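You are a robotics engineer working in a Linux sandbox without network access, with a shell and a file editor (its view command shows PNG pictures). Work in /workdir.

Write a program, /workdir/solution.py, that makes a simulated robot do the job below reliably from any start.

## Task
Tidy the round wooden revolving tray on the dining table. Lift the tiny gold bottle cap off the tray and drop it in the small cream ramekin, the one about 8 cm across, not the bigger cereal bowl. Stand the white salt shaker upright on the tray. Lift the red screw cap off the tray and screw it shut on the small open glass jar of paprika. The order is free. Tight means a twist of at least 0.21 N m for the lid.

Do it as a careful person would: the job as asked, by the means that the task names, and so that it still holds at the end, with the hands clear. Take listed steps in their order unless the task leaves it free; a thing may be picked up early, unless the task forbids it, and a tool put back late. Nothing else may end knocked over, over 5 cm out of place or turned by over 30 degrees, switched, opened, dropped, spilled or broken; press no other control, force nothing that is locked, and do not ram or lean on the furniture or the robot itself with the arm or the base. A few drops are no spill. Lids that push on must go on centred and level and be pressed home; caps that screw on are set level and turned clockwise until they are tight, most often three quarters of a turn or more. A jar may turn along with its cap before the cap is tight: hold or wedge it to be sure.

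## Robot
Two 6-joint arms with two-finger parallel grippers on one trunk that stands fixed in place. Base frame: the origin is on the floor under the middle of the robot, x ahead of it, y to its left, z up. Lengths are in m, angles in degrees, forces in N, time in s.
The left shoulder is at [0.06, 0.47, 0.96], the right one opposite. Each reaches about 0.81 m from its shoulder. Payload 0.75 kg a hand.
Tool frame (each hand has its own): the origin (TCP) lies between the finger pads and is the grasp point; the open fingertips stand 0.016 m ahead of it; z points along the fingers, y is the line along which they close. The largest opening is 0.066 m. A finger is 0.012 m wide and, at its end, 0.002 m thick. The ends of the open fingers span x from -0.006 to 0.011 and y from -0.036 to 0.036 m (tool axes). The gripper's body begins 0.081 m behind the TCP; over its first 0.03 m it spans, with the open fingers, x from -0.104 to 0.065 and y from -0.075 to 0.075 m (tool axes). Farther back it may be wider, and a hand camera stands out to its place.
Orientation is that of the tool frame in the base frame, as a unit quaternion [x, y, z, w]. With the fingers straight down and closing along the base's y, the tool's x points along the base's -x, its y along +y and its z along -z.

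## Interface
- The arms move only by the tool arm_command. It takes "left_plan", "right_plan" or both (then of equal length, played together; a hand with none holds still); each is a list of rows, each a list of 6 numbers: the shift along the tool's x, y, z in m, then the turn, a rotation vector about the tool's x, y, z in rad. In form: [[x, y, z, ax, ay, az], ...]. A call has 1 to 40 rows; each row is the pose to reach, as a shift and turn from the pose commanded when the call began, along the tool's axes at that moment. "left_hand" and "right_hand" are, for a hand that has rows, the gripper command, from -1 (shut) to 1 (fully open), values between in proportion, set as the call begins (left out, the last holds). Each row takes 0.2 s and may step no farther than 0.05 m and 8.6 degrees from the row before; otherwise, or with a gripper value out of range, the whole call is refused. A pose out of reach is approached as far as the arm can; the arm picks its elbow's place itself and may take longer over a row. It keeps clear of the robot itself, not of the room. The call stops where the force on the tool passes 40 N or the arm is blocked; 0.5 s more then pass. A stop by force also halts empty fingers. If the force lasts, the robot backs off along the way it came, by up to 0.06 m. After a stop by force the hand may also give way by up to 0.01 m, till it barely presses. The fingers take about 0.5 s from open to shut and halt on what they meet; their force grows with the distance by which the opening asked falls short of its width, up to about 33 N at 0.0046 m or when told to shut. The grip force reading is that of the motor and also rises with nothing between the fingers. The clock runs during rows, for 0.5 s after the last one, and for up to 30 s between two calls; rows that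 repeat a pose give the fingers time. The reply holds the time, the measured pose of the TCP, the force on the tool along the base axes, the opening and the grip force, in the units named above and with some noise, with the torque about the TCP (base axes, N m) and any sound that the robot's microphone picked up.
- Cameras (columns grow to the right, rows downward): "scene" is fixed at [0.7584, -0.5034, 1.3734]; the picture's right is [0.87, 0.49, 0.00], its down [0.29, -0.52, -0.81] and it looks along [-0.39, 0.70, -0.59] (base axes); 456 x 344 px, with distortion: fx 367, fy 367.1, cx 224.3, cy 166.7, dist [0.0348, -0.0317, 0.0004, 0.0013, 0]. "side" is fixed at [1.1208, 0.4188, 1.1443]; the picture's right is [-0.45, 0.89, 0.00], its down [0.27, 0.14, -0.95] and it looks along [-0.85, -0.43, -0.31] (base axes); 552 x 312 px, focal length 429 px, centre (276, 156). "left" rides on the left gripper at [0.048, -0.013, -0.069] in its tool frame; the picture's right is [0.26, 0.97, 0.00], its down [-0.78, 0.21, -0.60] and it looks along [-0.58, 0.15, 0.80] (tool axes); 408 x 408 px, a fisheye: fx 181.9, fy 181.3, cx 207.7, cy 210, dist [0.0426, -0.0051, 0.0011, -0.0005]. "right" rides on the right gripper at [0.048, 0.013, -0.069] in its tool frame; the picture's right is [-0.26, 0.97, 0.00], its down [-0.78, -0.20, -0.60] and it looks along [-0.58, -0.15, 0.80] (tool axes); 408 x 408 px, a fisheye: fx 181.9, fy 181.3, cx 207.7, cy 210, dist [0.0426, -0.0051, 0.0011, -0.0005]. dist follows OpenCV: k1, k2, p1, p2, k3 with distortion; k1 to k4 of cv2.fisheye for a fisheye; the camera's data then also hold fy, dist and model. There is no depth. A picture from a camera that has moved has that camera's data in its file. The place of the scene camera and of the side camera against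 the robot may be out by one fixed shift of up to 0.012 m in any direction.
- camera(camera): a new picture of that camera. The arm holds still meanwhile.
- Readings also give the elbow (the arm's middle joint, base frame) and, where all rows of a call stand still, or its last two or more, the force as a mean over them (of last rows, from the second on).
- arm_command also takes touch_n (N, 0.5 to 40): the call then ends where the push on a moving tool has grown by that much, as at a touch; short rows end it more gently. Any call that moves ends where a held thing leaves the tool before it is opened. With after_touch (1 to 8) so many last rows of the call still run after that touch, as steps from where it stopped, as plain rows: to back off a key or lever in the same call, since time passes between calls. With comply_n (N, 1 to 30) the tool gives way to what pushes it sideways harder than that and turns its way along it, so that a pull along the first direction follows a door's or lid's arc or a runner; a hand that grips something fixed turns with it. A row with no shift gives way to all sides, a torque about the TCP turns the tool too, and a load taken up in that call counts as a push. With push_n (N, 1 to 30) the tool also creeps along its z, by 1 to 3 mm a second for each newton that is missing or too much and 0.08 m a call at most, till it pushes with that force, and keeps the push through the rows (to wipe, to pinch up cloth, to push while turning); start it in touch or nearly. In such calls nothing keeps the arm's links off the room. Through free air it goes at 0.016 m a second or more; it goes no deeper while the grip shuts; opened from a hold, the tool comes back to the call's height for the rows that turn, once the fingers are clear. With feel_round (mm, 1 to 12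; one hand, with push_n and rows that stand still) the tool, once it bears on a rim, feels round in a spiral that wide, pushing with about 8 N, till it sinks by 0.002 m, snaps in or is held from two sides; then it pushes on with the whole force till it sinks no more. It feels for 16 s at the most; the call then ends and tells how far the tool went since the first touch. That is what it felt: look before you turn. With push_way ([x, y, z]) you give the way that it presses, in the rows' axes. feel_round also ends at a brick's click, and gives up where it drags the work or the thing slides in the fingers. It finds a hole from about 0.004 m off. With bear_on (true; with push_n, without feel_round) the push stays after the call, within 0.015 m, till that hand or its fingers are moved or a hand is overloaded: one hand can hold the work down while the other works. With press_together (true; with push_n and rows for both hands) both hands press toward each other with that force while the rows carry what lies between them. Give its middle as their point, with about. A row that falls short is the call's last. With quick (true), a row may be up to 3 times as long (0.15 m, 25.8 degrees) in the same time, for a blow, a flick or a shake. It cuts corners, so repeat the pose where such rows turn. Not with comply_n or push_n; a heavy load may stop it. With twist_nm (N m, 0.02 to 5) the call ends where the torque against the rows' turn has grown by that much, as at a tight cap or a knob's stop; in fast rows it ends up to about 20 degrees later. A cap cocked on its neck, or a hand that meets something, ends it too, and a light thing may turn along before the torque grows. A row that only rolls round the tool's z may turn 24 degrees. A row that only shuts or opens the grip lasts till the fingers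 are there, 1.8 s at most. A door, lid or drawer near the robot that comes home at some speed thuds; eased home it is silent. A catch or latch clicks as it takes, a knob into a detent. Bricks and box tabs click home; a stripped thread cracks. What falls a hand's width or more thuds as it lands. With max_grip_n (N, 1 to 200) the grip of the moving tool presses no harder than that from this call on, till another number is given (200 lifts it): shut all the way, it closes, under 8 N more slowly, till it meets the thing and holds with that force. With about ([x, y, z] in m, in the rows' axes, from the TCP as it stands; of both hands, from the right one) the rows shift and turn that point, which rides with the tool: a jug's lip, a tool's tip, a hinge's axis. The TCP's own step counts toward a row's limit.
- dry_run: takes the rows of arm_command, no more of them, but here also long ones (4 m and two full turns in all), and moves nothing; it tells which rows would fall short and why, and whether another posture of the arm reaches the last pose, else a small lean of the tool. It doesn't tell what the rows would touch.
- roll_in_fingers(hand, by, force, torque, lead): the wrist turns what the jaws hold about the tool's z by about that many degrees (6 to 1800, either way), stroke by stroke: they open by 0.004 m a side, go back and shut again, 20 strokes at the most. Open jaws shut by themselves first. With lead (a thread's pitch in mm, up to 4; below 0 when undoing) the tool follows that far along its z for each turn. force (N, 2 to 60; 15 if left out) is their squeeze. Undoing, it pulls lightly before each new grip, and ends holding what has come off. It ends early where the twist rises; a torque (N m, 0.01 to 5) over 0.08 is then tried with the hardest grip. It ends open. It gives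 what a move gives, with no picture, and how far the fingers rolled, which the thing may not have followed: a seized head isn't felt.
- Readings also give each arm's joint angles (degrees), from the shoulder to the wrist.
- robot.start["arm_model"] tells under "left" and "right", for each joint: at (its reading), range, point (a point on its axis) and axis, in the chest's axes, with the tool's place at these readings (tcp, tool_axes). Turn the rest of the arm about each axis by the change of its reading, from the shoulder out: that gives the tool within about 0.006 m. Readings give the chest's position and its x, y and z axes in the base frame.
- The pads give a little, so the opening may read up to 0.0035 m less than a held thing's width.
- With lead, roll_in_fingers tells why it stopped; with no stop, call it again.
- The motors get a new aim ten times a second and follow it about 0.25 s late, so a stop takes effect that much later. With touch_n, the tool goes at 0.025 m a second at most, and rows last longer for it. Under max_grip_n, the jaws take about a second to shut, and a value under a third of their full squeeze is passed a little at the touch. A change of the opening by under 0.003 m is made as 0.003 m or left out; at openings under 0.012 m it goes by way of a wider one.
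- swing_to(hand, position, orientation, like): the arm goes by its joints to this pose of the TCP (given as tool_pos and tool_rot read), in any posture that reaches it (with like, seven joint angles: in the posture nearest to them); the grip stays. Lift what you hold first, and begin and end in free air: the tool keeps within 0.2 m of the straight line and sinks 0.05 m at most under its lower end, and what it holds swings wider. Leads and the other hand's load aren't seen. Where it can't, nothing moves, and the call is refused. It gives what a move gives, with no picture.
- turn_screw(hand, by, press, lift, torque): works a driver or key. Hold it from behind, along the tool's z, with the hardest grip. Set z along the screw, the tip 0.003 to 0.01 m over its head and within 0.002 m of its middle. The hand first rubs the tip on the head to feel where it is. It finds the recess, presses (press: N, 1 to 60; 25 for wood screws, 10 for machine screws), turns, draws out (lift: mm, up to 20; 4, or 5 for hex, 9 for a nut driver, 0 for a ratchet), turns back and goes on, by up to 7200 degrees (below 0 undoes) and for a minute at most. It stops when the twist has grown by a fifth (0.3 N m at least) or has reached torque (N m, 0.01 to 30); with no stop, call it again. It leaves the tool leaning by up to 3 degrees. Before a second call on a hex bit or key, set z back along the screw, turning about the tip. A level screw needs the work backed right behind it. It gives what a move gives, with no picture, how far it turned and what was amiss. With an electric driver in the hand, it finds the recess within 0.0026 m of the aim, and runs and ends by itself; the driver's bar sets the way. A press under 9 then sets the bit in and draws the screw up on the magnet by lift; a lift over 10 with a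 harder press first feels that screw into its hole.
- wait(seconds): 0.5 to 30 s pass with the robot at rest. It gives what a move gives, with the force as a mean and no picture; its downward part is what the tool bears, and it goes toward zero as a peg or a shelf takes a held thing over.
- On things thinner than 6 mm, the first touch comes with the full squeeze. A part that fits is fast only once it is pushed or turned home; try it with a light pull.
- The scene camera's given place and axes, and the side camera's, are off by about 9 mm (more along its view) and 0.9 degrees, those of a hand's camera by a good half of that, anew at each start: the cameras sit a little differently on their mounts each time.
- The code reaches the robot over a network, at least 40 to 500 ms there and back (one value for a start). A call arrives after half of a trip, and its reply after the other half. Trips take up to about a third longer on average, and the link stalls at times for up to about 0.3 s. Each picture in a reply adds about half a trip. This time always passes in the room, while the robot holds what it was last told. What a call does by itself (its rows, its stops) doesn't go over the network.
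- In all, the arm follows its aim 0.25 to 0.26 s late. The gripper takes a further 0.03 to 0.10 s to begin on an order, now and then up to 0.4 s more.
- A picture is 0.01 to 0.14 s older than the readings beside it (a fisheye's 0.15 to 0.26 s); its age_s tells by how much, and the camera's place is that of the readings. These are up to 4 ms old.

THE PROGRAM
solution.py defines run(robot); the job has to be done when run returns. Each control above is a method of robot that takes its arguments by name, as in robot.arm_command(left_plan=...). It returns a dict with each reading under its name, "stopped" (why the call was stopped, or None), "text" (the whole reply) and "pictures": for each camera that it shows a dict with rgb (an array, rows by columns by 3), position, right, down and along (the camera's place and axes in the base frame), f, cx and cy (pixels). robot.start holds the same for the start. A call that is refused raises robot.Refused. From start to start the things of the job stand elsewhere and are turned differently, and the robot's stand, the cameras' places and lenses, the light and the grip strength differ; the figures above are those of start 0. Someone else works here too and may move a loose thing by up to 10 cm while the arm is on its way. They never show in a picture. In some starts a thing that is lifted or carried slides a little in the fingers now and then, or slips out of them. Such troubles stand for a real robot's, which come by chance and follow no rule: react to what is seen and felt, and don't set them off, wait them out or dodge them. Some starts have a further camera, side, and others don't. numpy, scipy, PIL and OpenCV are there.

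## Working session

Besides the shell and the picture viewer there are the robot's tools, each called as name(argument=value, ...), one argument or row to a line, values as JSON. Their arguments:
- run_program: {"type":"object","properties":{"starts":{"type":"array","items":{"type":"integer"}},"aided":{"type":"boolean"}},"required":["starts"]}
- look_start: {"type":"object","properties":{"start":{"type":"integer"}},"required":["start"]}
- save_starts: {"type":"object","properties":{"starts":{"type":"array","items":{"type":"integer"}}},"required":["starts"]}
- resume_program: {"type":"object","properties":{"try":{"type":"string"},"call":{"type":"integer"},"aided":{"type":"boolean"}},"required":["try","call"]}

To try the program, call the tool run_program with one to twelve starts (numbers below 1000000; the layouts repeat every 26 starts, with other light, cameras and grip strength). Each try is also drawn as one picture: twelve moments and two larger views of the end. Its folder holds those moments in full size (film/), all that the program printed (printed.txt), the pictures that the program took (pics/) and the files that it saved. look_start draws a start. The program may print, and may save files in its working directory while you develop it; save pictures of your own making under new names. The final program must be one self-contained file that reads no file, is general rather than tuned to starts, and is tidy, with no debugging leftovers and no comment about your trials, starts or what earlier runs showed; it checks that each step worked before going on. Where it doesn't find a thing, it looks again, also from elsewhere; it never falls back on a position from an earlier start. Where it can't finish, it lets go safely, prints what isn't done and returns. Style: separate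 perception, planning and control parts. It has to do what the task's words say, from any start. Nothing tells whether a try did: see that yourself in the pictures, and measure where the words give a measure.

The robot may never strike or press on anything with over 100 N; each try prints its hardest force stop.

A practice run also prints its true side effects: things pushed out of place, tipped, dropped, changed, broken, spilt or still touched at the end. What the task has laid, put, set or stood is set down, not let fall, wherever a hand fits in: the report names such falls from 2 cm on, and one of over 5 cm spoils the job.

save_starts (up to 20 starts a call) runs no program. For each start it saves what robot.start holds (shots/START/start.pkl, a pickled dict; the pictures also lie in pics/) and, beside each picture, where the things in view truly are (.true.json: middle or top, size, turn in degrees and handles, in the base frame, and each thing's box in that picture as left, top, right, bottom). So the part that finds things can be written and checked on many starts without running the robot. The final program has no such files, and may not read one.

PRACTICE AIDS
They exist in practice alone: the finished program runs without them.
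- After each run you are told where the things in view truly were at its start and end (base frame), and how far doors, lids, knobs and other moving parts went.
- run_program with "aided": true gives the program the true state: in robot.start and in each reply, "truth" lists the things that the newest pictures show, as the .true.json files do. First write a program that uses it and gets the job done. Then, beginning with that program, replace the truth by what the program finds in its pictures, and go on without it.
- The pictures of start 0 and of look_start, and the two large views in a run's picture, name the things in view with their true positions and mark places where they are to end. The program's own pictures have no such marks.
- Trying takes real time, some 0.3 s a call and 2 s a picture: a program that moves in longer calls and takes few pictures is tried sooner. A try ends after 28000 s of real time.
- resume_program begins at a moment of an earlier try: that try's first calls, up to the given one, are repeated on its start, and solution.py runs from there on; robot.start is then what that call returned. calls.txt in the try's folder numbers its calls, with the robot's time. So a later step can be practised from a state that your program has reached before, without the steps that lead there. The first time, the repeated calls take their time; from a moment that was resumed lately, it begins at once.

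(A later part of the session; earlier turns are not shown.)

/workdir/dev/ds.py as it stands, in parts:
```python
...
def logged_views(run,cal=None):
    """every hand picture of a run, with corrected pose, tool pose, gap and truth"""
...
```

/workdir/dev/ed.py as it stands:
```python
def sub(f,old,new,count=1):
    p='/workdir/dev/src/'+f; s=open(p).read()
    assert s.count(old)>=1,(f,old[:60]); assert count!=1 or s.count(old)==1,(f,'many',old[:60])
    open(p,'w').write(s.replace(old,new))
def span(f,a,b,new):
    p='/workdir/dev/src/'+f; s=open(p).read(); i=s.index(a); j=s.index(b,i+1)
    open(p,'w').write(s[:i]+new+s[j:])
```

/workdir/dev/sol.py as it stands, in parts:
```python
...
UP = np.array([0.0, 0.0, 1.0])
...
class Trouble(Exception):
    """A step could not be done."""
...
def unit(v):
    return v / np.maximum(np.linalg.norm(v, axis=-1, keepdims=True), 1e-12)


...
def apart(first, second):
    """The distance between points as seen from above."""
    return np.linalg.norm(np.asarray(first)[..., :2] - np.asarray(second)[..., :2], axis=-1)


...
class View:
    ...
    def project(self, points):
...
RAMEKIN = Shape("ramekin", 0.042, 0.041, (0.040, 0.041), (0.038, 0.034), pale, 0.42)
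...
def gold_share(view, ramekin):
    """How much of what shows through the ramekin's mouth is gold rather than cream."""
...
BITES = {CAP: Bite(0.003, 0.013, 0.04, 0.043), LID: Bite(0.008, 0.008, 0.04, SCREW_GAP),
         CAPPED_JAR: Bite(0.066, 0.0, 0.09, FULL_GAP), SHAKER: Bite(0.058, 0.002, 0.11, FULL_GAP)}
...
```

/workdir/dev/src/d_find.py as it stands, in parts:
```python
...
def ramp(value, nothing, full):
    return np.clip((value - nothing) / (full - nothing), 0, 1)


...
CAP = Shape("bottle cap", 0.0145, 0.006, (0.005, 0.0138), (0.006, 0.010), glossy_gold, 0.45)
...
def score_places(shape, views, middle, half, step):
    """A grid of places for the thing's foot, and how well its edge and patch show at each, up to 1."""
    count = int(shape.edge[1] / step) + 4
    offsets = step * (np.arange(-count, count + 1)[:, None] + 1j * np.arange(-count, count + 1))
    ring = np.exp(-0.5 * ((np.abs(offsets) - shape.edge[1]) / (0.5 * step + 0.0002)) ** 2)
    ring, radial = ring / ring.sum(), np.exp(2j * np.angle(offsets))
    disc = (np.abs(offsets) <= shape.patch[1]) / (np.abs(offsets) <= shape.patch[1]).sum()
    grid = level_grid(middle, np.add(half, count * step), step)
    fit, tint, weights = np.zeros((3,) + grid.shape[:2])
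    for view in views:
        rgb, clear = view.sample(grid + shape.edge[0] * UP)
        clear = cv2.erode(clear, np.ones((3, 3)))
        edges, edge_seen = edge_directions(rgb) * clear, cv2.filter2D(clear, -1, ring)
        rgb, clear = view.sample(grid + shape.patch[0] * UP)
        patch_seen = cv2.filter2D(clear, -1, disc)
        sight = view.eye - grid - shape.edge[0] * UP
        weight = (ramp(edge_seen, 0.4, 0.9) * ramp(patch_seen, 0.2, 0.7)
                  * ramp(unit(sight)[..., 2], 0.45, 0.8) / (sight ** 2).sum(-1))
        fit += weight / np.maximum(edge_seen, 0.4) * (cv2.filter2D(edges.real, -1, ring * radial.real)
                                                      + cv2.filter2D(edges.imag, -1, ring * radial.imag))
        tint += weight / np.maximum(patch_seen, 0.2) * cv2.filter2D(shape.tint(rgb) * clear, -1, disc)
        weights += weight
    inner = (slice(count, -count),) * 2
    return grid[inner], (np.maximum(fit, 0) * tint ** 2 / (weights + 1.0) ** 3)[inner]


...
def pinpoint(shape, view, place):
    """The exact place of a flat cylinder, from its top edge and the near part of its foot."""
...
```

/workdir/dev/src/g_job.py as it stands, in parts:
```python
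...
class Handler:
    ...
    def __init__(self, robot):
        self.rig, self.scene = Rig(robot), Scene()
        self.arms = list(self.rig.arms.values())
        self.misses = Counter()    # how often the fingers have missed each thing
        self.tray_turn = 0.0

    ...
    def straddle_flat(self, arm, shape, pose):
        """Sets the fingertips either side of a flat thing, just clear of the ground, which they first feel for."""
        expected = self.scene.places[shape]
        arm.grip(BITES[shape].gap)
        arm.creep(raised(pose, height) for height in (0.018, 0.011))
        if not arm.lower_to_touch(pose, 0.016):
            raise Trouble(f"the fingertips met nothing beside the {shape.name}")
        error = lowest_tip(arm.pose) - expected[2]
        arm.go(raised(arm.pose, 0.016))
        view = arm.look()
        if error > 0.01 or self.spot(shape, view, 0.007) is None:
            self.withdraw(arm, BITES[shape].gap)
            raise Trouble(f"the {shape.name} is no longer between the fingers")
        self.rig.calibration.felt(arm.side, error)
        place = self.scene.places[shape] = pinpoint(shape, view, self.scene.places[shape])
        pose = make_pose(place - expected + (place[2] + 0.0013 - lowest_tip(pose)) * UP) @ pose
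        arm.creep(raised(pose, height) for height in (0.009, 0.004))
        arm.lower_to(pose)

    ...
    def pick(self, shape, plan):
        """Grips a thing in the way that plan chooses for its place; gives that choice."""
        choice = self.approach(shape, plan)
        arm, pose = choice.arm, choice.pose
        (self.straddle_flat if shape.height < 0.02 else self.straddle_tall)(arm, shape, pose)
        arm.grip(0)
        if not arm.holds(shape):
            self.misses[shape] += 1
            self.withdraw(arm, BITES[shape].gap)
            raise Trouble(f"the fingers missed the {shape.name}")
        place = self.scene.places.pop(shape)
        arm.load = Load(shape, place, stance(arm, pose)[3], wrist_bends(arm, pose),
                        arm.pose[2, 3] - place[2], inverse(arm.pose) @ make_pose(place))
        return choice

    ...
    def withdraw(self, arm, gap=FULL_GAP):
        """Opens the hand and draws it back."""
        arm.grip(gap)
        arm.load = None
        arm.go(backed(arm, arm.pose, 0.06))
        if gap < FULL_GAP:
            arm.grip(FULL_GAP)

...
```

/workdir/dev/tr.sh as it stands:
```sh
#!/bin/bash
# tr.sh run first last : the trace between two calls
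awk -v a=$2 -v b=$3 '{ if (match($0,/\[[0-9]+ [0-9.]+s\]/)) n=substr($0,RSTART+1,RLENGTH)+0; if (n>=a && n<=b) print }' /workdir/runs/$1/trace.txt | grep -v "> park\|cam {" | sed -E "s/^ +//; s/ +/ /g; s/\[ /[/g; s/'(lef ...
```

View /tmp/a.png

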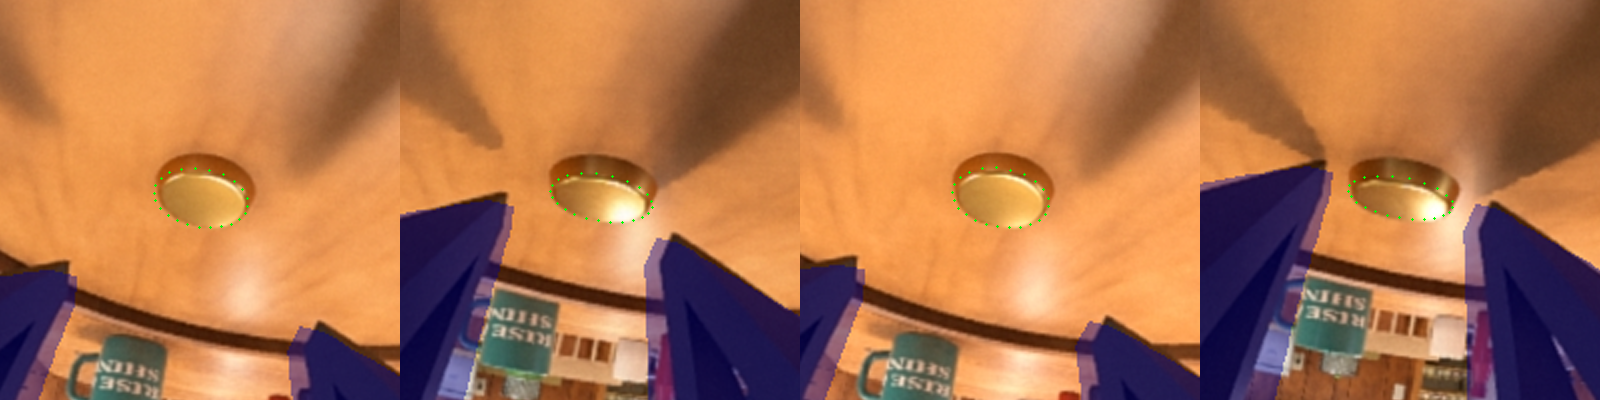

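```bash
cd /workdir/dev; cat > /tmp/e.py <<'E'
from ed import *
sub('d_find.py','''        weight = (ramp(edge_seen, 0.4, 0.9) * ramp(patch_seen, 0.2, 0.7)
                  * ramp(unit(sight)[..., 2], 0.45, 0.8) / (sight ** 2).sum(-1))
''','''        distance = np.linalg.norm(sight, axis=-1)
        steepness = ramp(sight[..., 2] / distance, np.minimum(2 * distance, 0.45), 0.8)
        weight = ramp(edge_seen, 0.4, 0.9) * ramp(patch_seen, 0.2, 0.7) * steepness / distance ** 2
''')
sub('g_job.py','''        arm, pose = choice.arm, choice.pose
        (self.straddle_flat''','''        arm, pose = choice.arm, choice.pose
        self.misses[shape] += 1
        (self.straddle_flat''')
sub('g_job.py','''            self.misses[shape] += 1
            self.withdraw(arm, BITES[shape].gap)
            raise Trouble(f"the fingers missed the {shape.name}")
''','''            self.withdraw(arm, BITES[shape].gap)
            raise Trouble(f"the fingers missed the {shape.name}")
        self.misses[shape] = 0
''')
sub('g_job.py','# how often the fingers have missed each thing','# how many tries in a row to grip each thing have not worked out')
E
PYTHONPATH=/workdir/dev:$PYTHONPATH python3 /tmp/e.py; ./build.sh; cat > /tmp/v.py <<'E'
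from ds import *
V=logged_views('032_start118')
for v in V:
    if 195<v.call<260:
        g,s=score_places(CAP,[v],np.array([.584,.003,.027]),(.007,.007),.001); p=g.reshape(-1,3)[s.argmax()]
        print(v.call,p*1000,round(s.max(),2),pinpoint(CAP,v,p)*1000,v.truth['bottle cap'].get('centre'))
E
PYTHONPATH=/workdir/dev:$PYTHONPATH python3 /tmp/v.py
```

```text
196 [586.   3.  27.] 0.74 [584.4   2.6  27. ] [0.593, 0.002, 0.78]
199 [584.   3.  27.] 0.67 [583.2   4.2  27. ] [0.593, 0.002, 0.78]
208 [584.   2.  27.] 0.49 [582.8   3.2  27. ] [0.593, 0.002, 0.78]
216 [586.   2.  27.] 0.73 [584.   2.  27.] [0.593, 0.002, 0.78]
219 [584.   3.  27.] 0.69 [582.8   3.8  27. ] [0.593, 0.002, 0.78]
229 [585.   1.  27.] 0.39 [583.8   3.4  27. ] [0.593, 0.002, 0.78]
237 [584.   1.  27.] 0.7 [583.2   1.   27. ] [0.593, 0.002, 0.78]
240 [584.   3.  27.] 0.68 [582.8   3.8  27. ] [0.593, 0.002, 0.78]
249 [583.   4.  27.] 0.4 [582.6   5.2  27. ] [0.593, 0.002, 0.78]
257 [586.   2.  27.] 0.71 [584.   2.  27.] [0.593, 0.002, 0.78]
```

run_program(
  starts=[118,133,137,138,139,141,148,149,150,154,155,135],
  aided=true,
)

```text
start 118: the program ran to its end; ended at 348 s after 261 calls; force stops 0; side effects: none; picture: runs/033_start118/film.png
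truly, at the start (base frame, m): bottle cap middle [0.569, 0.09, 0.78], turned 102.0 degrees; ramekin middle [0.354, 0.314, 0.77], turned 88.0 degrees; salt shaker middle [0.629, -0.2, 0.791], turned -28.0 degrees; middle of the revolving tray top [0.593, 0.044, 0.777], turned 45.0 degrees; spice jar middle [0.332, 0.106, 0.8], turned -146.0 degrees; lid middle [0.508, 0.058, 0.786], turned 45.0 degrees; revolving tray top middle [0.593, 0.044, 0.772], turned to -0.0 degrees (shut 0.0, open 360.0); blue dish cloth middle [0.656, 0.403, 0.751], its own corners [[0.878, 0.412, 0.751], [0.655, 0.617, 0.752], [0.445, 0.396, 0.751], [0.669, 0.192, 0.751]], 100% lying open
truly, at the end (base frame, m): bottle cap middle [0.353, 0.314, 0.759], turned 110.0 degrees; ramekin middle [0.354, 0.314, 0.77], turned 88.0 degrees; salt shaker middle [0.555, 0.007, 0.818], turned -10.0 degrees; middle of the revolving tray top [0.593, 0.044, 0.777], turned 45.0 degrees; spice jar middle [0.335, 0.103, 0.8], turned -146.0 degrees; lid middle [0.335, 0.103, 0.845], turned 130.0 degrees
truly, parts that move: revolving tray top turns from 0 (shut) to 360 (open) degrees: -0 at the start, -0 to 1.3 on the way, 0.2 at the end
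calls 262 pics 44 time 348

start 133: the program ran to its end; ended at 458 s after 266 calls; force stops 0; side effects: none; picture: runs/033_start133/film.png
truly, at the start (base frame, m): bottle cap middle [0.362, -0.273, 0.78], turned -41.0 degrees; ramekin middle [0.542, 0.026, 0.77], turned -174.0 degrees; salt shaker middle [0.39, -0.441, 0.791], turned -32.0 degrees; middle of the revolving tray top [0.45, -0.227, 0.777], turned 0.0 degrees; spice jar middle [0.341, -0.053, 0.8], turned 166.0 degrees; lid middle [0.4, -0.157, 0.786], turned 0.0 degrees; revolving tray top middle [0.45, -0.227, 0.772], turned to -0.0 degrees (shut 0.0, open 360.0)
truly, at the end (base frame, m): bottle cap middle [0.543, 0.025, 0.759], turned 57.0 degrees; ramekin middle [0.542, 0.026, 0.77], turned -174.0 degrees; salt shaker middle [0.451, -0.221, 0.818], turned -4.0 degrees; middle of the revolving tray top [0.45, -0.227, 0.777], turned 1.0 degrees; spice jar middle [0.341, -0.05, 0.8], turned 161.0 degrees; mug middle [0.413, -0.696, 0.796], turned -160.0 degrees; revolving tray top middle [0.45, -0.227, 0.772], turned to 1.1 degrees (shut 0.0, open 360.0)
truly, parts that move: revolving tray top turns from 0 (shut) to 360 (open) degrees: -0 at the start, -1.3 to 1.4 on the way, 1.1 at the end
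[208] T: the bottle cap is not in the ramekin
[213] T: no hand gets at the bottle cap
[218] T: no hand gets at the bottle cap
[223] T: no hand gets at the bottle cap
[228] T: no hand gets at the bottle cap
calls 267 pics 54 time 458

start 137: the program ran to its end; ended at 323 s after 213 calls; force stops 0; side effects: none; picture: runs/033_start137/film.png
truly, at the start (base frame, m): bottle cap middle [0.573, 0.155, 0.78], turned 22.0 degrees; ramekin middle [0.292, 0.398, 0.77], turned -7.0 degrees; salt shaker middle [0.643, -0.113, 0.791], turned 141.0 degrees; middle of the revolving tray top [0.501, 0.135, 0.777], turned 45.0 degrees; spice jar middle [0.266, 0.197, 0.8], turned -97.0 degrees; lid middle [0.417, 0.149, 0.786], turned 45.0 degrees; revolving tray top middle [0.501, 0.135, 0.772], turned to -0.0 degrees (shut 0.0, open 360.0); blue dish cloth middle [0.621, 0.438, 0.751], its own corners [[0.843, 0.448, 0.751], [0.62, 0.652, 0.752], [0.41, 0.432, 0.751], [0.633, 0.227, 0.751]], 100% lying open
truly, at the end (base frame, m): bottle cap middle [0.297, 0.395, 0.759], turned 43.0 degrees; ramekin middle [0.292, 0.398, 0.77], turned -7.0 degrees; salt shaker middle [0.475, 0.098, 0.818], turned 164.0 degrees; middle of the revolving tray top [0.501, 0.135, 0.777], turned 45.0 degrees; spice jar middle [0.26, 0.195, 0.8], turned -96.0 degrees; lid middle [0.26, 0.195, 0.845], turned 133.0 degrees
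truly, parts that move: revolving tray top turns from 0 (shut) to 360 (open) degrees: -0 at the start, -0.4 to 0.5 on the way, -0.4 at the end
calls 214 pics 41 time 323

start 138: the program ran to its end; ended at 326 s after 229 calls; force stops 0; side effects: none; picture: runs/033_start138/film.png
truly, at the start (base frame, m): bottle cap middle [0.606, 0.175, 0.78], turned 36.0 degrees; ramekin middle [0.442, 0.327, 0.77], turned -34.0 degrees; salt shaker middle [0.635, -0.134, 0.791], turned -159.0 degrees; middle of the revolving tray top [0.54, 0.097, 0.777], turned 45.0 degrees; spice jar middle [0.256, 0.174, 0.8], turned 153.0 degrees; lid middle [0.455, 0.111, 0.786], turned 45.0 degrees; revolving tray top middle [0.54, 0.097, 0.772], turned to -0.0 degrees (shut 0.0, open 360.0)
truly, at the end (base frame, m): bottle cap middle [0.441, 0.325, 0.759], turned 47.0 degrees; ramekin middle [0.442, 0.327, 0.77], turned -34.0 degrees; salt shaker middle [0.509, 0.06, 0.818], turned -128.0 degrees; middle of the revolving tray top [0.54, 0.097, 0.777], turned 46.0 degrees; spice jar middle [0.255, 0.173, 0.8], turned 151.0 degrees; lid middle [0.255, 0.173, 0.845], turned 112.0 degrees
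truly, parts that move: revolving tray top turns from 0 (shut) to 360 (open) degrees: -0 at the start, -0 to 1.6 on the way, 1.2 at the end
[192] T: the salt shaker is no longer before the fingers
calls 230 pics 45 time 326

start 139: the program ran to its end; ended at 423 s after 279 calls; force stops 0; side effects: none; picture: runs/033_start139/film.png
truly, at the start (base frame, m): bottle cap middle [0.524, 0.117, 0.78], turned -39.0 degrees; ramekin middle [0.374, 0.377, 0.77], turned 66.0 degrees; salt shaker middle [0.567, -0.119, 0.791], turned -62.0 degrees; middle of the revolving tray top [0.513, 0.123, 0.777], turned 45.0 degrees; spice jar middle [0.338, 0.249, 0.8], turned -143.0 degrees; lid middle [0.429, 0.137, 0.786], turned 45.0 degrees; revolving tray top middle [0.513, 0.123, 0.772], turned to -0.0 degrees (shut 0.0, open 360.0); blue dish cloth middle [0.621, 0.438, 0.751], its own corners [[0.843, 0.448, 0.751], [0.619, 0.652, 0.752], [0.41, 0.432, 0.751], [0.633, 0.228, 0.751]], 100% lying open
truly, at the end (base frame, m): bottle cap middle [0.375, 0.377, 0.759], turned -21.0 degrees; ramekin middle [0.374, 0.377, 0.77], turned 66.0 degrees; salt shaker middle [0.483, 0.078, 0.818], turned -44.0 degrees; middle of the revolving tray top [0.513, 0.123, 0.777], turned 42.0 degrees; spice jar middle [0.339, 0.248, 0.8], turned -143.0 degrees; lid middle [0.339, 0.248, 0.845], turned 142.0 degrees
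truly, parts that move: revolving tray top turns from 0 (shut) to 360 (open) degrees: -0 at the start, -2.9 to 1.2 on the way, -2.9 at the end
calls 280 pics 51 time 423

start 141: the program ran to its end; ended at 440 s after 320 calls; force stops 0; side effects: none; picture: runs/033_start141/film.png
truly, at the start (base frame, m): bottle cap middle [0.477, 0.108, 0.78], turned 92.0 degrees; ramekin middle [0.414, 0.41, 0.77], turned -116.0 degrees; salt shaker middle [0.585, -0.083, 0.791], turned -105.0 degrees; middle of the revolving tray top [0.521, 0.186, 0.777], turned 45.0 degrees; spice jar middle [0.276, 0.331, 0.8], turned -105.0 degrees; lid middle [0.436, 0.2, 0.786], turned 45.0 degrees; revolving tray top middle [0.521, 0.186, 0.772], turned to -0.0 degrees (shut 0.0, open 360.0); blue dish cloth middle [0.656, 0.474, 0.751], its own corners [[0.878, 0.483, 0.751], [0.655, 0.687, 0.752], [0.445, 0.467, 0.751], [0.669, 0.263, 0.751]], 100% lying open
truly, at the end (base frame, m): bottle cap middle [0.416, 0.41, 0.759], turned 124.0 degrees; ramekin middle [0.414, 0.41, 0.77], turned -116.0 degrees; salt shaker middle [0.522, 0.186, 0.818], turned -79.0 degrees; middle of the revolving tray top [0.521, 0.186, 0.777], turned 43.0 degrees; spice jar middle [0.279, 0.332, 0.8], turned -105.0 degrees; lid middle [0.279, 0.332, 0.845], turned 149.0 degrees
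truly, parts that move: revolving tray top turns from 0 (shut) to 360 (open) degrees: -0 at the start, -1.7 to 1.7 on the way, -1.7 at the end
calls 321 pics 56 time 440

start 148: the program ran to its end; ended at 406 s after 237 calls; force stops 0; side effects: none; picture: runs/033_start148/film.png
truly, at the start (base frame, m): bottle cap middle [0.585, 0.079, 0.78], turned 90.0 degrees; ramekin middle [0.436, 0.296, 0.77], turned -105.0 degrees; salt shaker middle [0.583, -0.158, 0.791], turned 47.0 degrees; middle of the revolving tray top [0.578, 0.058, 0.777], turned 45.0 degrees; spice jar middle [0.33, 0.221, 0.8], turned -42.0 degrees; lid middle [0.494, 0.072, 0.786], turned 45.0 degrees; revolving tray top middle [0.578, 0.058, 0.772], turned to -0.0 degrees (shut 0.0, open 360.0)
truly, at the end (base frame, m): bottle cap middle [0.434, 0.301, 0.759], turned 79.0 degrees; ramekin middle [0.436, 0.296, 0.77], turned -105.0 degrees; salt shaker middle [0.546, 0.019, 0.818], turned 62.0 degrees; middle of the revolving tray top [0.578, 0.058, 0.777], turned 46.0 degrees; spice jar middle [0.331, 0.221, 0.8], turned -44.0 degrees; lid middle [0.331, 0.221, 0.845], turned 146.0 degrees
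truly, parts that move: revolving tray top turns from 0 (shut) to 360 (open) degrees: -0 at the start, -0 to 2.3 on the way, 1.2 at the end
calls 238 pics 44 time 406

start 149: the program ran to its end; ended at 385 s after 287 calls; force stops 0; side effects: none; picture: runs/033_start149/film.png
truly, at the start (base frame, m): bottle cap middle [0.534, -0.175, 0.78], turned -52.0 degrees; ramekin middle [0.572, 0.074, 0.77], turned 168.0 degrees; salt shaker middle [0.432, -0.359, 0.791], turned -30.0 degrees; middle of the revolving tray top [0.45, -0.16, 0.777], turned 0.0 degrees; spice jar middle [0.426, 0.036, 0.8], turned -63.0 degrees; revolving tray top middle [0.45, -0.16, 0.772], turned to -0.0 degrees (shut 0.0, open 360.0); lid middle [0.4, -0.09, 0.786], turned 0.0 degrees; sugar tin lid middle [0.7, -0.45, 0.831], turned 0.0 degrees; sugar tin middle [0.7, -0.45, 0.787], turned 0.0 degrees
truly, at the end (base frame, m): bottle cap middle [0.577, 0.075, 0.759], turned 88.0 degrees; ramekin middle [0.572, 0.074, 0.77], turned 168.0 degrees; salt shaker middle [0.453, -0.161, 0.818], turned -48.0 degrees; middle of the revolving tray top [0.45, -0.16, 0.777], turned 0.0 degrees; spice jar middle [0.425, 0.039, 0.8], turned -65.0 degrees; mug middle [0.413, -0.696, 0.796], turned -160.0 degrees
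truly, parts that move: revolving tray top turns from 0 (shut) to 360 (open) degrees: -0 at the start, -1.7 to -0 on the way, -0.4 at the end
calls 288 pics 52 time 385

start 150: the program ran to its end; ended at 396 s after 270 calls; force stops 0; side effects: none; picture: runs/033_start150/film.png
truly, at the start (base frame, m): bottle cap middle [0.563, 0.156, 0.78], turned 89.0 degrees; ramekin middle [0.334, 0.419, 0.77], turned -90.0 degrees; salt shaker middle [0.548, -0.122, 0.791], turned 38.0 degrees; middle of the revolving tray top [0.488, 0.148, 0.777], turned 45.0 degrees; spice jar middle [0.226, 0.32, 0.8], turned -18.0 degrees; lid middle [0.403, 0.163, 0.786], turned 45.0 degrees; revolving tray top middle [0.488, 0.148, 0.772], turned to -0.0 degrees (shut 0.0, open 360.0); blue dish cloth middle [0.621, 0.438, 0.751], its own corners [[0.843, 0.448, 0.751], [0.619, 0.652, 0.752], [0.41, 0.432, 0.751], [0.633, 0.228, 0.751]], 100% lying open
truly, at the end (base frame, m): bottle cap middle [0.33, 0.415, 0.759], turned 113.0 degrees; ramekin middle [0.334, 0.419, 0.77], turned -90.0 degrees; salt shaker middle [0.46, 0.101, 0.818], turned 73.0 degrees; middle of the revolving tray top [0.488, 0.149, 0.777], turned 45.0 degrees; spice jar middle [0.229, 0.318, 0.8], turned -19.0 degrees; lid middle [0.229, 0.318, 0.845], turned 139.0 degrees
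truly, parts that move: revolving tray top turns from 0 (shut) to 360 (open) degrees: -0 at the start, -0.4 to 0.6 on the way, -0.1 at the end
calls 271 pics 51 time 396

start 154: the program ran to its end; ended at 298 s after 217 calls; force stops 0; side effects: none; picture: runs/033_start154/film.png
truly, at the start (base frame, m): bottle cap middle [0.518, 0.068, 0.78], turned 57.0 degrees; ramekin middle [0.343, 0.428, 0.77], turned -136.0 degrees; salt shaker middle [0.588, -0.079, 0.791], turned -83.0 degrees; middle of the revolving tray top [0.47, 0.167, 0.777], turned 45.0 degrees; spice jar middle [0.268, 0.18, 0.8], turned 154.0 degrees; lid middle [0.385, 0.181, 0.786], turned 45.0 degrees; revolving tray top middle [0.47, 0.167, 0.772], turned to -0.0 degrees (shut 0.0, open 360.0); blue dish cloth middle [0.621, 0.438, 0.751], its own corners [[0.843, 0.448, 0.751], [0.62, 0.652, 0.752], [0.41, 0.432, 0.751], [0.633, 0.227, 0.751]], 100% lying open
truly, at the end (base frame, m): bottle cap middle [0.345, 0.428, 0.759], turned 95.0 degrees; ramekin middle [0.343, 0.428, 0.77], turned -136.0 degrees; salt shaker middle [0.443, 0.128, 0.818], turned -47.0 degrees; middle of the revolving tray top [0.47, 0.167, 0.777], turned 50.0 degrees; spice jar middle [0.268, 0.18, 0.8], turned 153.0 degrees; lid middle [0.268, 0.18, 0.845], turned 131.0 degrees
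truly, parts that move: revolving tray top turns from 0 (shut) to 360 (open) degrees: -0 at the start, -0 to 5.9 on the way, 5.3 at the end
calls 218 pics 42 time 298

start 155: the program ran to its end; ended at 352 s after 215 calls; force stops 0; side effects: none; picture: runs/033_start155/film.png
truly, at the start (base frame, m): bottle cap middle [0.508, 0.138, 0.78], turned -19.0 degrees; ramekin middle [0.296, 0.351, 0.77], turned -37.0 degrees; salt shaker middle [0.615, -0.161, 0.791], turned 124.0 degrees; middle of the revolving tray top [0.504, 0.132, 0.777], turned 45.0 degrees; spice jar middle [0.287, 0.156, 0.8], turned 146.0 degrees; lid middle [0.419, 0.146, 0.786], turned 45.0 degrees; revolving tray top middle [0.504, 0.132, 0.772], turned to -0.0 degrees (shut 0.0, open 360.0)
truly, at the end (base frame, m): bottle cap middle [0.298, 0.351, 0.759], turned -4.0 degrees; ramekin middle [0.296, 0.351, 0.77], turned -37.0 degrees; salt shaker middle [0.475, 0.091, 0.818], turned 147.0 degrees; middle of the revolving tray top [0.504, 0.132, 0.777], turned 50.0 degrees; spice jar middle [0.286, 0.156, 0.8], turned 146.0 degrees; lid middle [0.286, 0.156, 0.845], turned 132.0 degrees
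truly, parts that move: revolving tray top turns from 0 (shut) to 360 (open) degrees: -0 at the start, -0 to 5.1 on the way, 5 at the end
calls 216 pics 41 time 352

start 135: the program ran to its end; ended at 386 s after 252 calls; force stops 0; side effects: none; picture: runs/033_start135/film.png
truly, at the start (base frame, m): bottle cap middle [0.546, -0.021, 0.78], turned 22.0 degrees; ramekin middle [0.437, 0.229, 0.77], turned -39.0 degrees; salt shaker middle [0.626, -0.15, 0.791], turned 20.0 degrees; middle of the revolving tray top [0.586, 0.05, 0.777], turned 45.0 degrees; spice jar middle [0.339, 0.206, 0.8], turned -131.0 degrees; lid middle [0.501, 0.064, 0.786], turned 45.0 degrees; revolving tray top middle [0.586, 0.05, 0.772], turned to -0.0 degrees (shut 0.0, open 360.0)
truly, at the end (base frame, m): bottle cap middle [0.434, 0.232, 0.759], turned 51.0 degrees; ramekin middle [0.437, 0.229, 0.77], turned -39.0 degrees; salt shaker middle [0.551, 0.012, 0.818], turned 39.0 degrees; middle of the revolving tray top [0.586, 0.05, 0.777], turned 45.0 degrees; spice jar middle [0.34, 0.205, 0.8], turned -131.0 degrees; lid middle [0.34, 0.205, 0.845], turned 141.0 degrees
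truly, parts that move: revolving tray top turns from 0 (shut) to 360 (open) degrees: -0 at the start, -0.4 to 0.7 on the way, -0.3 at the end
[216] T: the salt shaker is no longer before the fingers
calls 253 pics 46 time 386
```

```bash
cd /workdir; grep -h "gold_share" runs/03[1-3]_*/trace.txt | sed 's/.*-> //' | tr '\n' ' '; dev/tr.sh 033_start133 196 236 150; rm -f /tmp/a.png; cat > /tmp/v.py <<'E'
from ds import *
V=logged_views('033_start133')
ims=[]
for v in V:
    if v.call in (208,213,218,228,233):
        c=v.project(np.array([.542,.026,.02]))*4
        im=cv2.resize(v.rgb,None,fx=4,fy=4,interpolation=cv2.INTER_CUBIC)
        x,y=int(c[0]),int(c[1]); im=cv2.copyMakeBorder(im,200,200,200,200,0)
        ims.append(im[y:y+400,x:x+400])
cv2.imwrite('/tmp/a.png',np.hstack(ims[:4])[...,::-1])
E
PYTHONPATH=/workdir/dev:$PYTHONPATH python3 /tmp/v.py
```

```text
0.116 0.113 0.067 0.107 0.113 0.091 0.095 0.074 0.105 0.056 0.122 0.116 0.087 0.000 0.000 0.003 0.000 0.002 0.020 0.078 0.123 0.076 0.090 0.070 0.071 0.118 0.089 0.100 0.072 = best_place(ramekin) -> ([544. 37. 0.] 0.545) err [2. 11.]
[197 282.2s] arm4 r p[538.9 30.8 95.4] t36 y-0 l-0 F[-21 -22 3] T0.09 g25.9 
[198 283.6s] arm4 r p[538.4 31.5 75.2] t36 y0 l-0 F[-1 -3 5] T-0.03 g25.9 
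[199 284.8s] arm3 r p[538. 31.4 62.3] t36 y0 l-0 F[-16 -16 5] T0.09 g25.9 
[200 286.8s] arm2 {h: 0.3} r p[537.6 30.4 61.3] t35 y0 l-0 F[2 1 1] T-0.02 g42.8 
[201 288.2s] arm4 r p[538.3 32. 91.7] t36 y-0 l0 F[2 3 -10] T0.06 g42.8 
[202 289.4s] arm2 {h: 1.0} r p[538.8 32.7 94.3] t36 y-0 l0 F[-4 -2 -7] T0.10 g65.8 
> cap_in_ramekin()
> search(ramekin)
> look_round(ramekin)
[203 290.7s] arm3 r p[539.7 33.3 100.9] t37 y-0 l0 F[21 19 -5] T-0.02 g65.8 
[204 295.2s] arm19 r p[319.8 -464.1 338.9] t3 y0 l1 F[14 1 5] T-0.04 g65.8 
[205 296.4s] arm3 r p[309.3 -468.5 335. ] t2 y-0 l0 F[14 1 6] T0.05 g65.8 
[206 300.3s] arm16 l p[541.7 36.7 198.8] t30 y-0 l0 F[-20 20 -5] T-0.04 g65.8 
= best_place(ramekin) -> ([542. 33. 0.] 0.735) err [0. 7.]
= look_round -> True
= gold_share([542. 33. 0.]) -> 0.000
= cap_in_ramekin -> False
TROUBLE in drop_cap(): the bottle cap is not in the ramekin
> let_go()
[209 304.8s] arm16 l p[320.5 464.3 334.2] t2 y-0 l0 F[12 0 6] T-0.01 g65.8 
[210 306.1s] arm3 l p[309.3 470.8 331.7] t1 y-0 l0 F[12 -1 6] T0.02 g65.8 
> drop_cap()
> cap_in_ramekin()
> search(ramekin)
> look_round(ramekin)
[211 310.0s] arm16 l p[540.9 34.2 191.1] t29 y-0 l0 F[-13 12 1] T-0.02 g65.8 
= best_place(ramekin) -> ([540. 23. 0.] 0.357) err [-2. -3.]
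= look_round -> True
= gold_share([540. 23. 0.]) -> 0.000
= cap_in_ramekin -> False
> fetch(bottle cap 42)
> pick(bottle cap)
> approach(bottle cap)
TROUBLE in approach(bottle cap): no hand gets at the bottle cap
> let_go()
[214 331.2s] arm16 l p[322.7 465.2 330.6] t1 y-0 l0 F[11 -2 4] T-0.03 g65.8 
[215 332.4s] arm3 l p[310.2 470. 330.2] t0 y-0 l-0 F[12 -1 4] T0.02 g65.8 
> drop_cap()
> cap_in_ramekin()
> search(ramekin)
> look_round(ramekin)
[216 336.3s] arm16 l p[536.8 22.8 195.4] t31 y0 l0 F[-18 19 -3] T0.04 g65.8 
= best_place(ramekin) -> ([540. 23. 0.] 0.327) err [-2. -3.]
= look_round -> True
= gold_share([540. 23. 0.]) -> 0.003
= cap_in_ramekin -> False
> fetch(bottle cap 42)
> pick(bottle cap)
> approach(bottle cap)
TROUBLE in approach(bottle cap): no hand gets at the bottle cap
> let_go()
[219 357.8s] arm17 l p[320.6 462.7 331.1] t1 y-0 l-0 F[12 -1 5] T-0.05 g65.8 
[220 359.0s] arm3 l p[310.3 468.7 329.7] t0 y0 l0 F[12 -2 5] T-0.06 g65.8 
> drop_cap()
> cap_in_ramekin()
> search(ramekin)
> look_round(ramekin)
[221 362.9s] arm16 l p[539.8 25.6 198.5] t31 y-0 l0 F[-21 20 -5] T-0.04 g65.8 
= best_place(ramekin) -> ([539. 23. 0.] 0.344) err [-3. -3.]
= look_round -> True
= gold_share([539. 23. 0.]) -> 0.000
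= cap_in_ramekin -> False
> fetch(bottle cap 42)
> pick(bottle cap)
> approach(bottle cap)
TROUBLE in approach(bottle cap): no hand gets at the bottle cap
> let_go()
[224 382.5s] arm17 l p[322.4 465.1 330.3] t1 y-0 l0 F[13 -2 5] T0.00 g65.8 
[225 383.7s] arm3 l p[309.9 469.6 331.3] t-0 y0 l0 F[12 -1 5] T-0.04 g65.8 
> drop_cap()
> cap_in_ramekin()
> search(ramekin)
> look_round(ramekin)
[226 387.8s] arm17 l p[541.4 22.5 199. ] t31 y-0 l0 F[-20 20 -6] T-0.01 g65.8 
= best_place(ramekin) -> ([539. 23. 0.] 0.327) err [-3. -3.]
= look_round -> True
= gold_share([539. 23. 0.]) -> 0.002
= cap_in_ramekin -> False
> fetch(bottle cap 42)
> pick(bottle cap)
> approach(bottle cap)
TROUBLE in approach(bottle cap): no hand gets at the bottle cap
> let_go()
[229 407.1s] arm17 l p[322.1 465.2 329.9] t1 y-0 l0 F[12 -2 4] T-0.04 g65.8 
[230 408.3s] arm3 l p[310.1 471.1 330.2] t0 y-0 l-0 F[12 -1 4] T-0.01 g65.8 
> drop_cap()
> cap_in_ramekin()
> search(ramekin)
> look_round(ramekin)
[231 412.2s] arm16 l p[538.9 21.1 203.1] t32 y-0 l-0 F[-21 20 -5] T-0.07 g65.8 
= best_place(ramekin) -> ([540. 23. 0.] 0.325) err [-2. -3.]
= look_round -> True
= gold_share([540. 23. 0.]) -> 0.020
= cap_in_ramekin -> True
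> turn_tray_back()
> stand_shaker()
> fetch(salt shaker 72)
> pick(salt shaker)
> approach(salt shaker)
[234 417.2s] arm17 l p[322.8 465.6 330.2] t1 y-0 l0 F[12 -2 5] T-0.07 g65.8 
[235 418.5s] arm3 l p[309.4 471. 331.4] t0 y-0 l0 F[12 -1 5] T-0.05 g65.8 
[236 420.3s] arm5 r p[389.9 -440.3 250.8] t-1 y-0 l0 F[-14 -2 -3] T0.02 g65.8 
```

View /tmp/a.png

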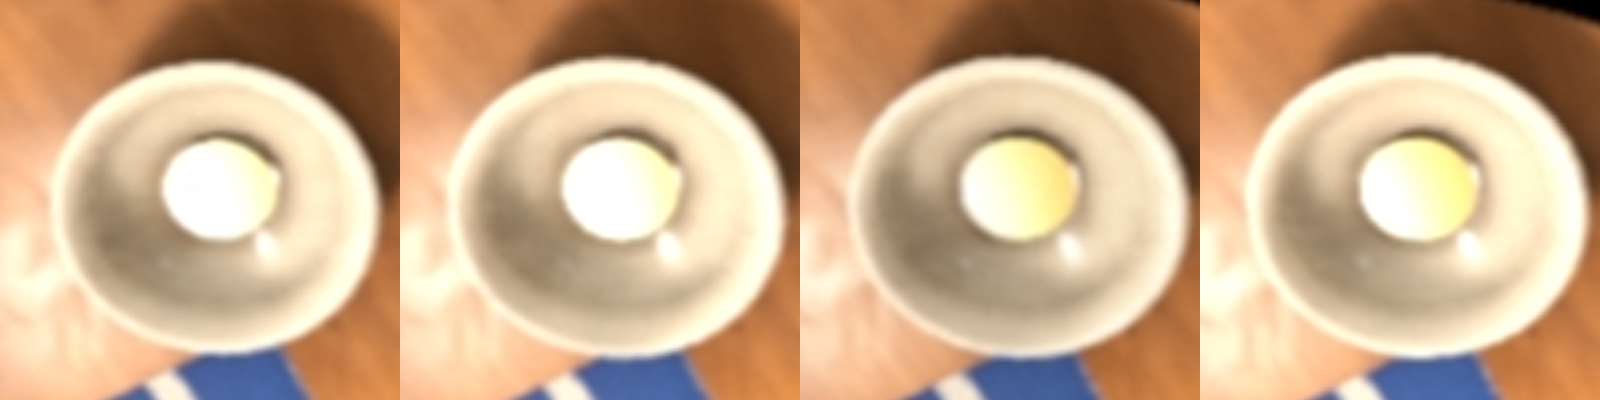

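```bash
cd /workdir/dev; cat > /tmp/v.py <<'E'
from ds import *
import glob
from multiprocessing import Pool
def f(run):
    V=logged_views(run); full=[];empty=[]
    for v in V:
        if 'ramekin' not in v.truth or 'bottle cap' not in v.truth: continue
        r=np.array(v.truth['ramekin']['centre'])*(1,1,0); c=np.array(v.truth['bottle cap']['centre'])
        if unit(v.eye-r)[2]<0.8 or np.linalg.norm(v.eye-r)>0.36: continue
        g,s=score_places(RAMEKIN,[v],r,(.02,.02),.001); 
        if s.max()<0.4: continue
        r=g.reshape(-1,3)[s.argmax()]
        g,s=score_places(CAP,[v],r+0.006*UP,(.018,.018),.001)
        (full if apart(c,r)<0.035 and c[2]<0.765 else empty).append((round(float(s.max()),2),round(float(gold_share(v,r)),2)))
    return run,full,empty
runs=sorted(r.split('/')[-1] for r in glob.glob('/workdir/runs/03[1-3]_*') if '.' not in r.split('/')[-1])
with Pool(8) as p:
    for run,full,empty in p.map(f,runs): print(run,'full',full,'empty max',np.max(empty,0) if empty else None,len(empty))
E
nproc; PYTHONPATH=/workdir/dev:$PYTHONPATH python3 /tmp/v.py
```

```text
2
031_start1 full [(0.73, 0.12), (0.73, 0.12)] empty max [0.18 0.  ] 1
031_start10 full [(0.65, 0.11), (0.65, 0.11)] empty max [0.37 0.01] 6
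031_start2 full [(0.66, 0.07), (0.66, 0.07)] empty max [0.26 0.  ] 2
031_start21 full [(0.69, 0.11), (0.65, 0.11)] empty max [0.28 0.  ] 2
031_start23 full [(0.66, 0.08), (0.63, 0.14), (0.64, 0.12), (0.67, 0.08), (0.64, 0.14), (0.63, 0.11), (0.66, 0.08), (0.67, 0.14), (0.63, 0.11), (0.66, 0.08), (0.66, 0.14), (0.65, 0.12), (0.67, 0.08), (0.64, 0.14), (0.64, 0.11), (0.67, 0.08), (0.65, 0.14), (0.62, 0.11), (0.66, 0.08), (0.64, 0.14), (0.64, 0.11)] empty max [0.29 0.04] 4
031_start6 full [(0.7, 0.1), (0.69, 0.11)] empty max [0.37 0.  ] 7
032_start104 full [(0.67, 0.09), (0.67, 0.09)] empty max [0.28 0.01] 3
032_start108 full [(0.7, 0.09), (0.7, 0.1)] empty max [0.27 0.  ] 4
032_start109 full [(0.65, 0.07), (0.66, 0.07)] empty max [0.38 0.  ] 9
032_start116 full [(0.67, 0.11), (0.66, 0.11)] empty max [0.32 0.01] 11
032_start117 full [(0.71, 0.06), (0.71, 0.06)] empty max [0.21 0.  ] 6
032_start118 full [] empty max [0.18 0.  ] 3
032_start119 full [] empty max [0.2 0. ] 14
032_start120 full [(0.69, 0.12), (0.68, 0.12)] empty max [0.26 0.  ] 15
033_start118 full [(0.7, 0.09), (0.7, 0.09)] empty max [0.34 0.  ] 4
033_start133 full [(0.67, 0.0), (0.65, 0.0), (0.62, 0.0), (0.65, 0.0), (0.56, 0.0), (0.61, 0.01), (0.54, 0.0), (0.54, 0.0), (0.56, 0.0), (0.52, 0.0), (0.58, 0.01), (0.62, 0.02)] empty max [0.29 0.  ] 2
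033_start135 full [(0.7, 0.08), (0.71, 0.08)] empty max [0.41 0.  ] 9
033_start137 full [(0.71, 0.12), (0.71, 0.12)] empty max [0.29 0.  ] 3
033_start138 full [(0.7, 0.08), (0.7, 0.08)] empty max [0.36 0.  ] 4
033_start139 full [(0.71, 0.09), (0.71, 0.09)] empty max [0.25 0.  ] 5
033_start141 full [(0.67, 0.07), (0.66, 0.07)] empty max [0.23 0.  ] 1
033_start148 full [(0.65, 0.07), (0.66, 0.07)] empty max [0.28 0.  ] 10
033_start149 full [(0.69, 0.11), (0.69, 0.12)] empty max [0.18 0.  ] 1
033_start150 full [(0.69, 0.09), (0.69, 0.09)] empty max [0.26 0.  ] 3
033_start154 full [(0.68, 0.1), (0.68, 0.1)] empty max [0.31 0.  ] 1
033_start155 full [(0.69, 0.08), (0.68, 0.07)] empty max [0.33 0.  ] 3
```

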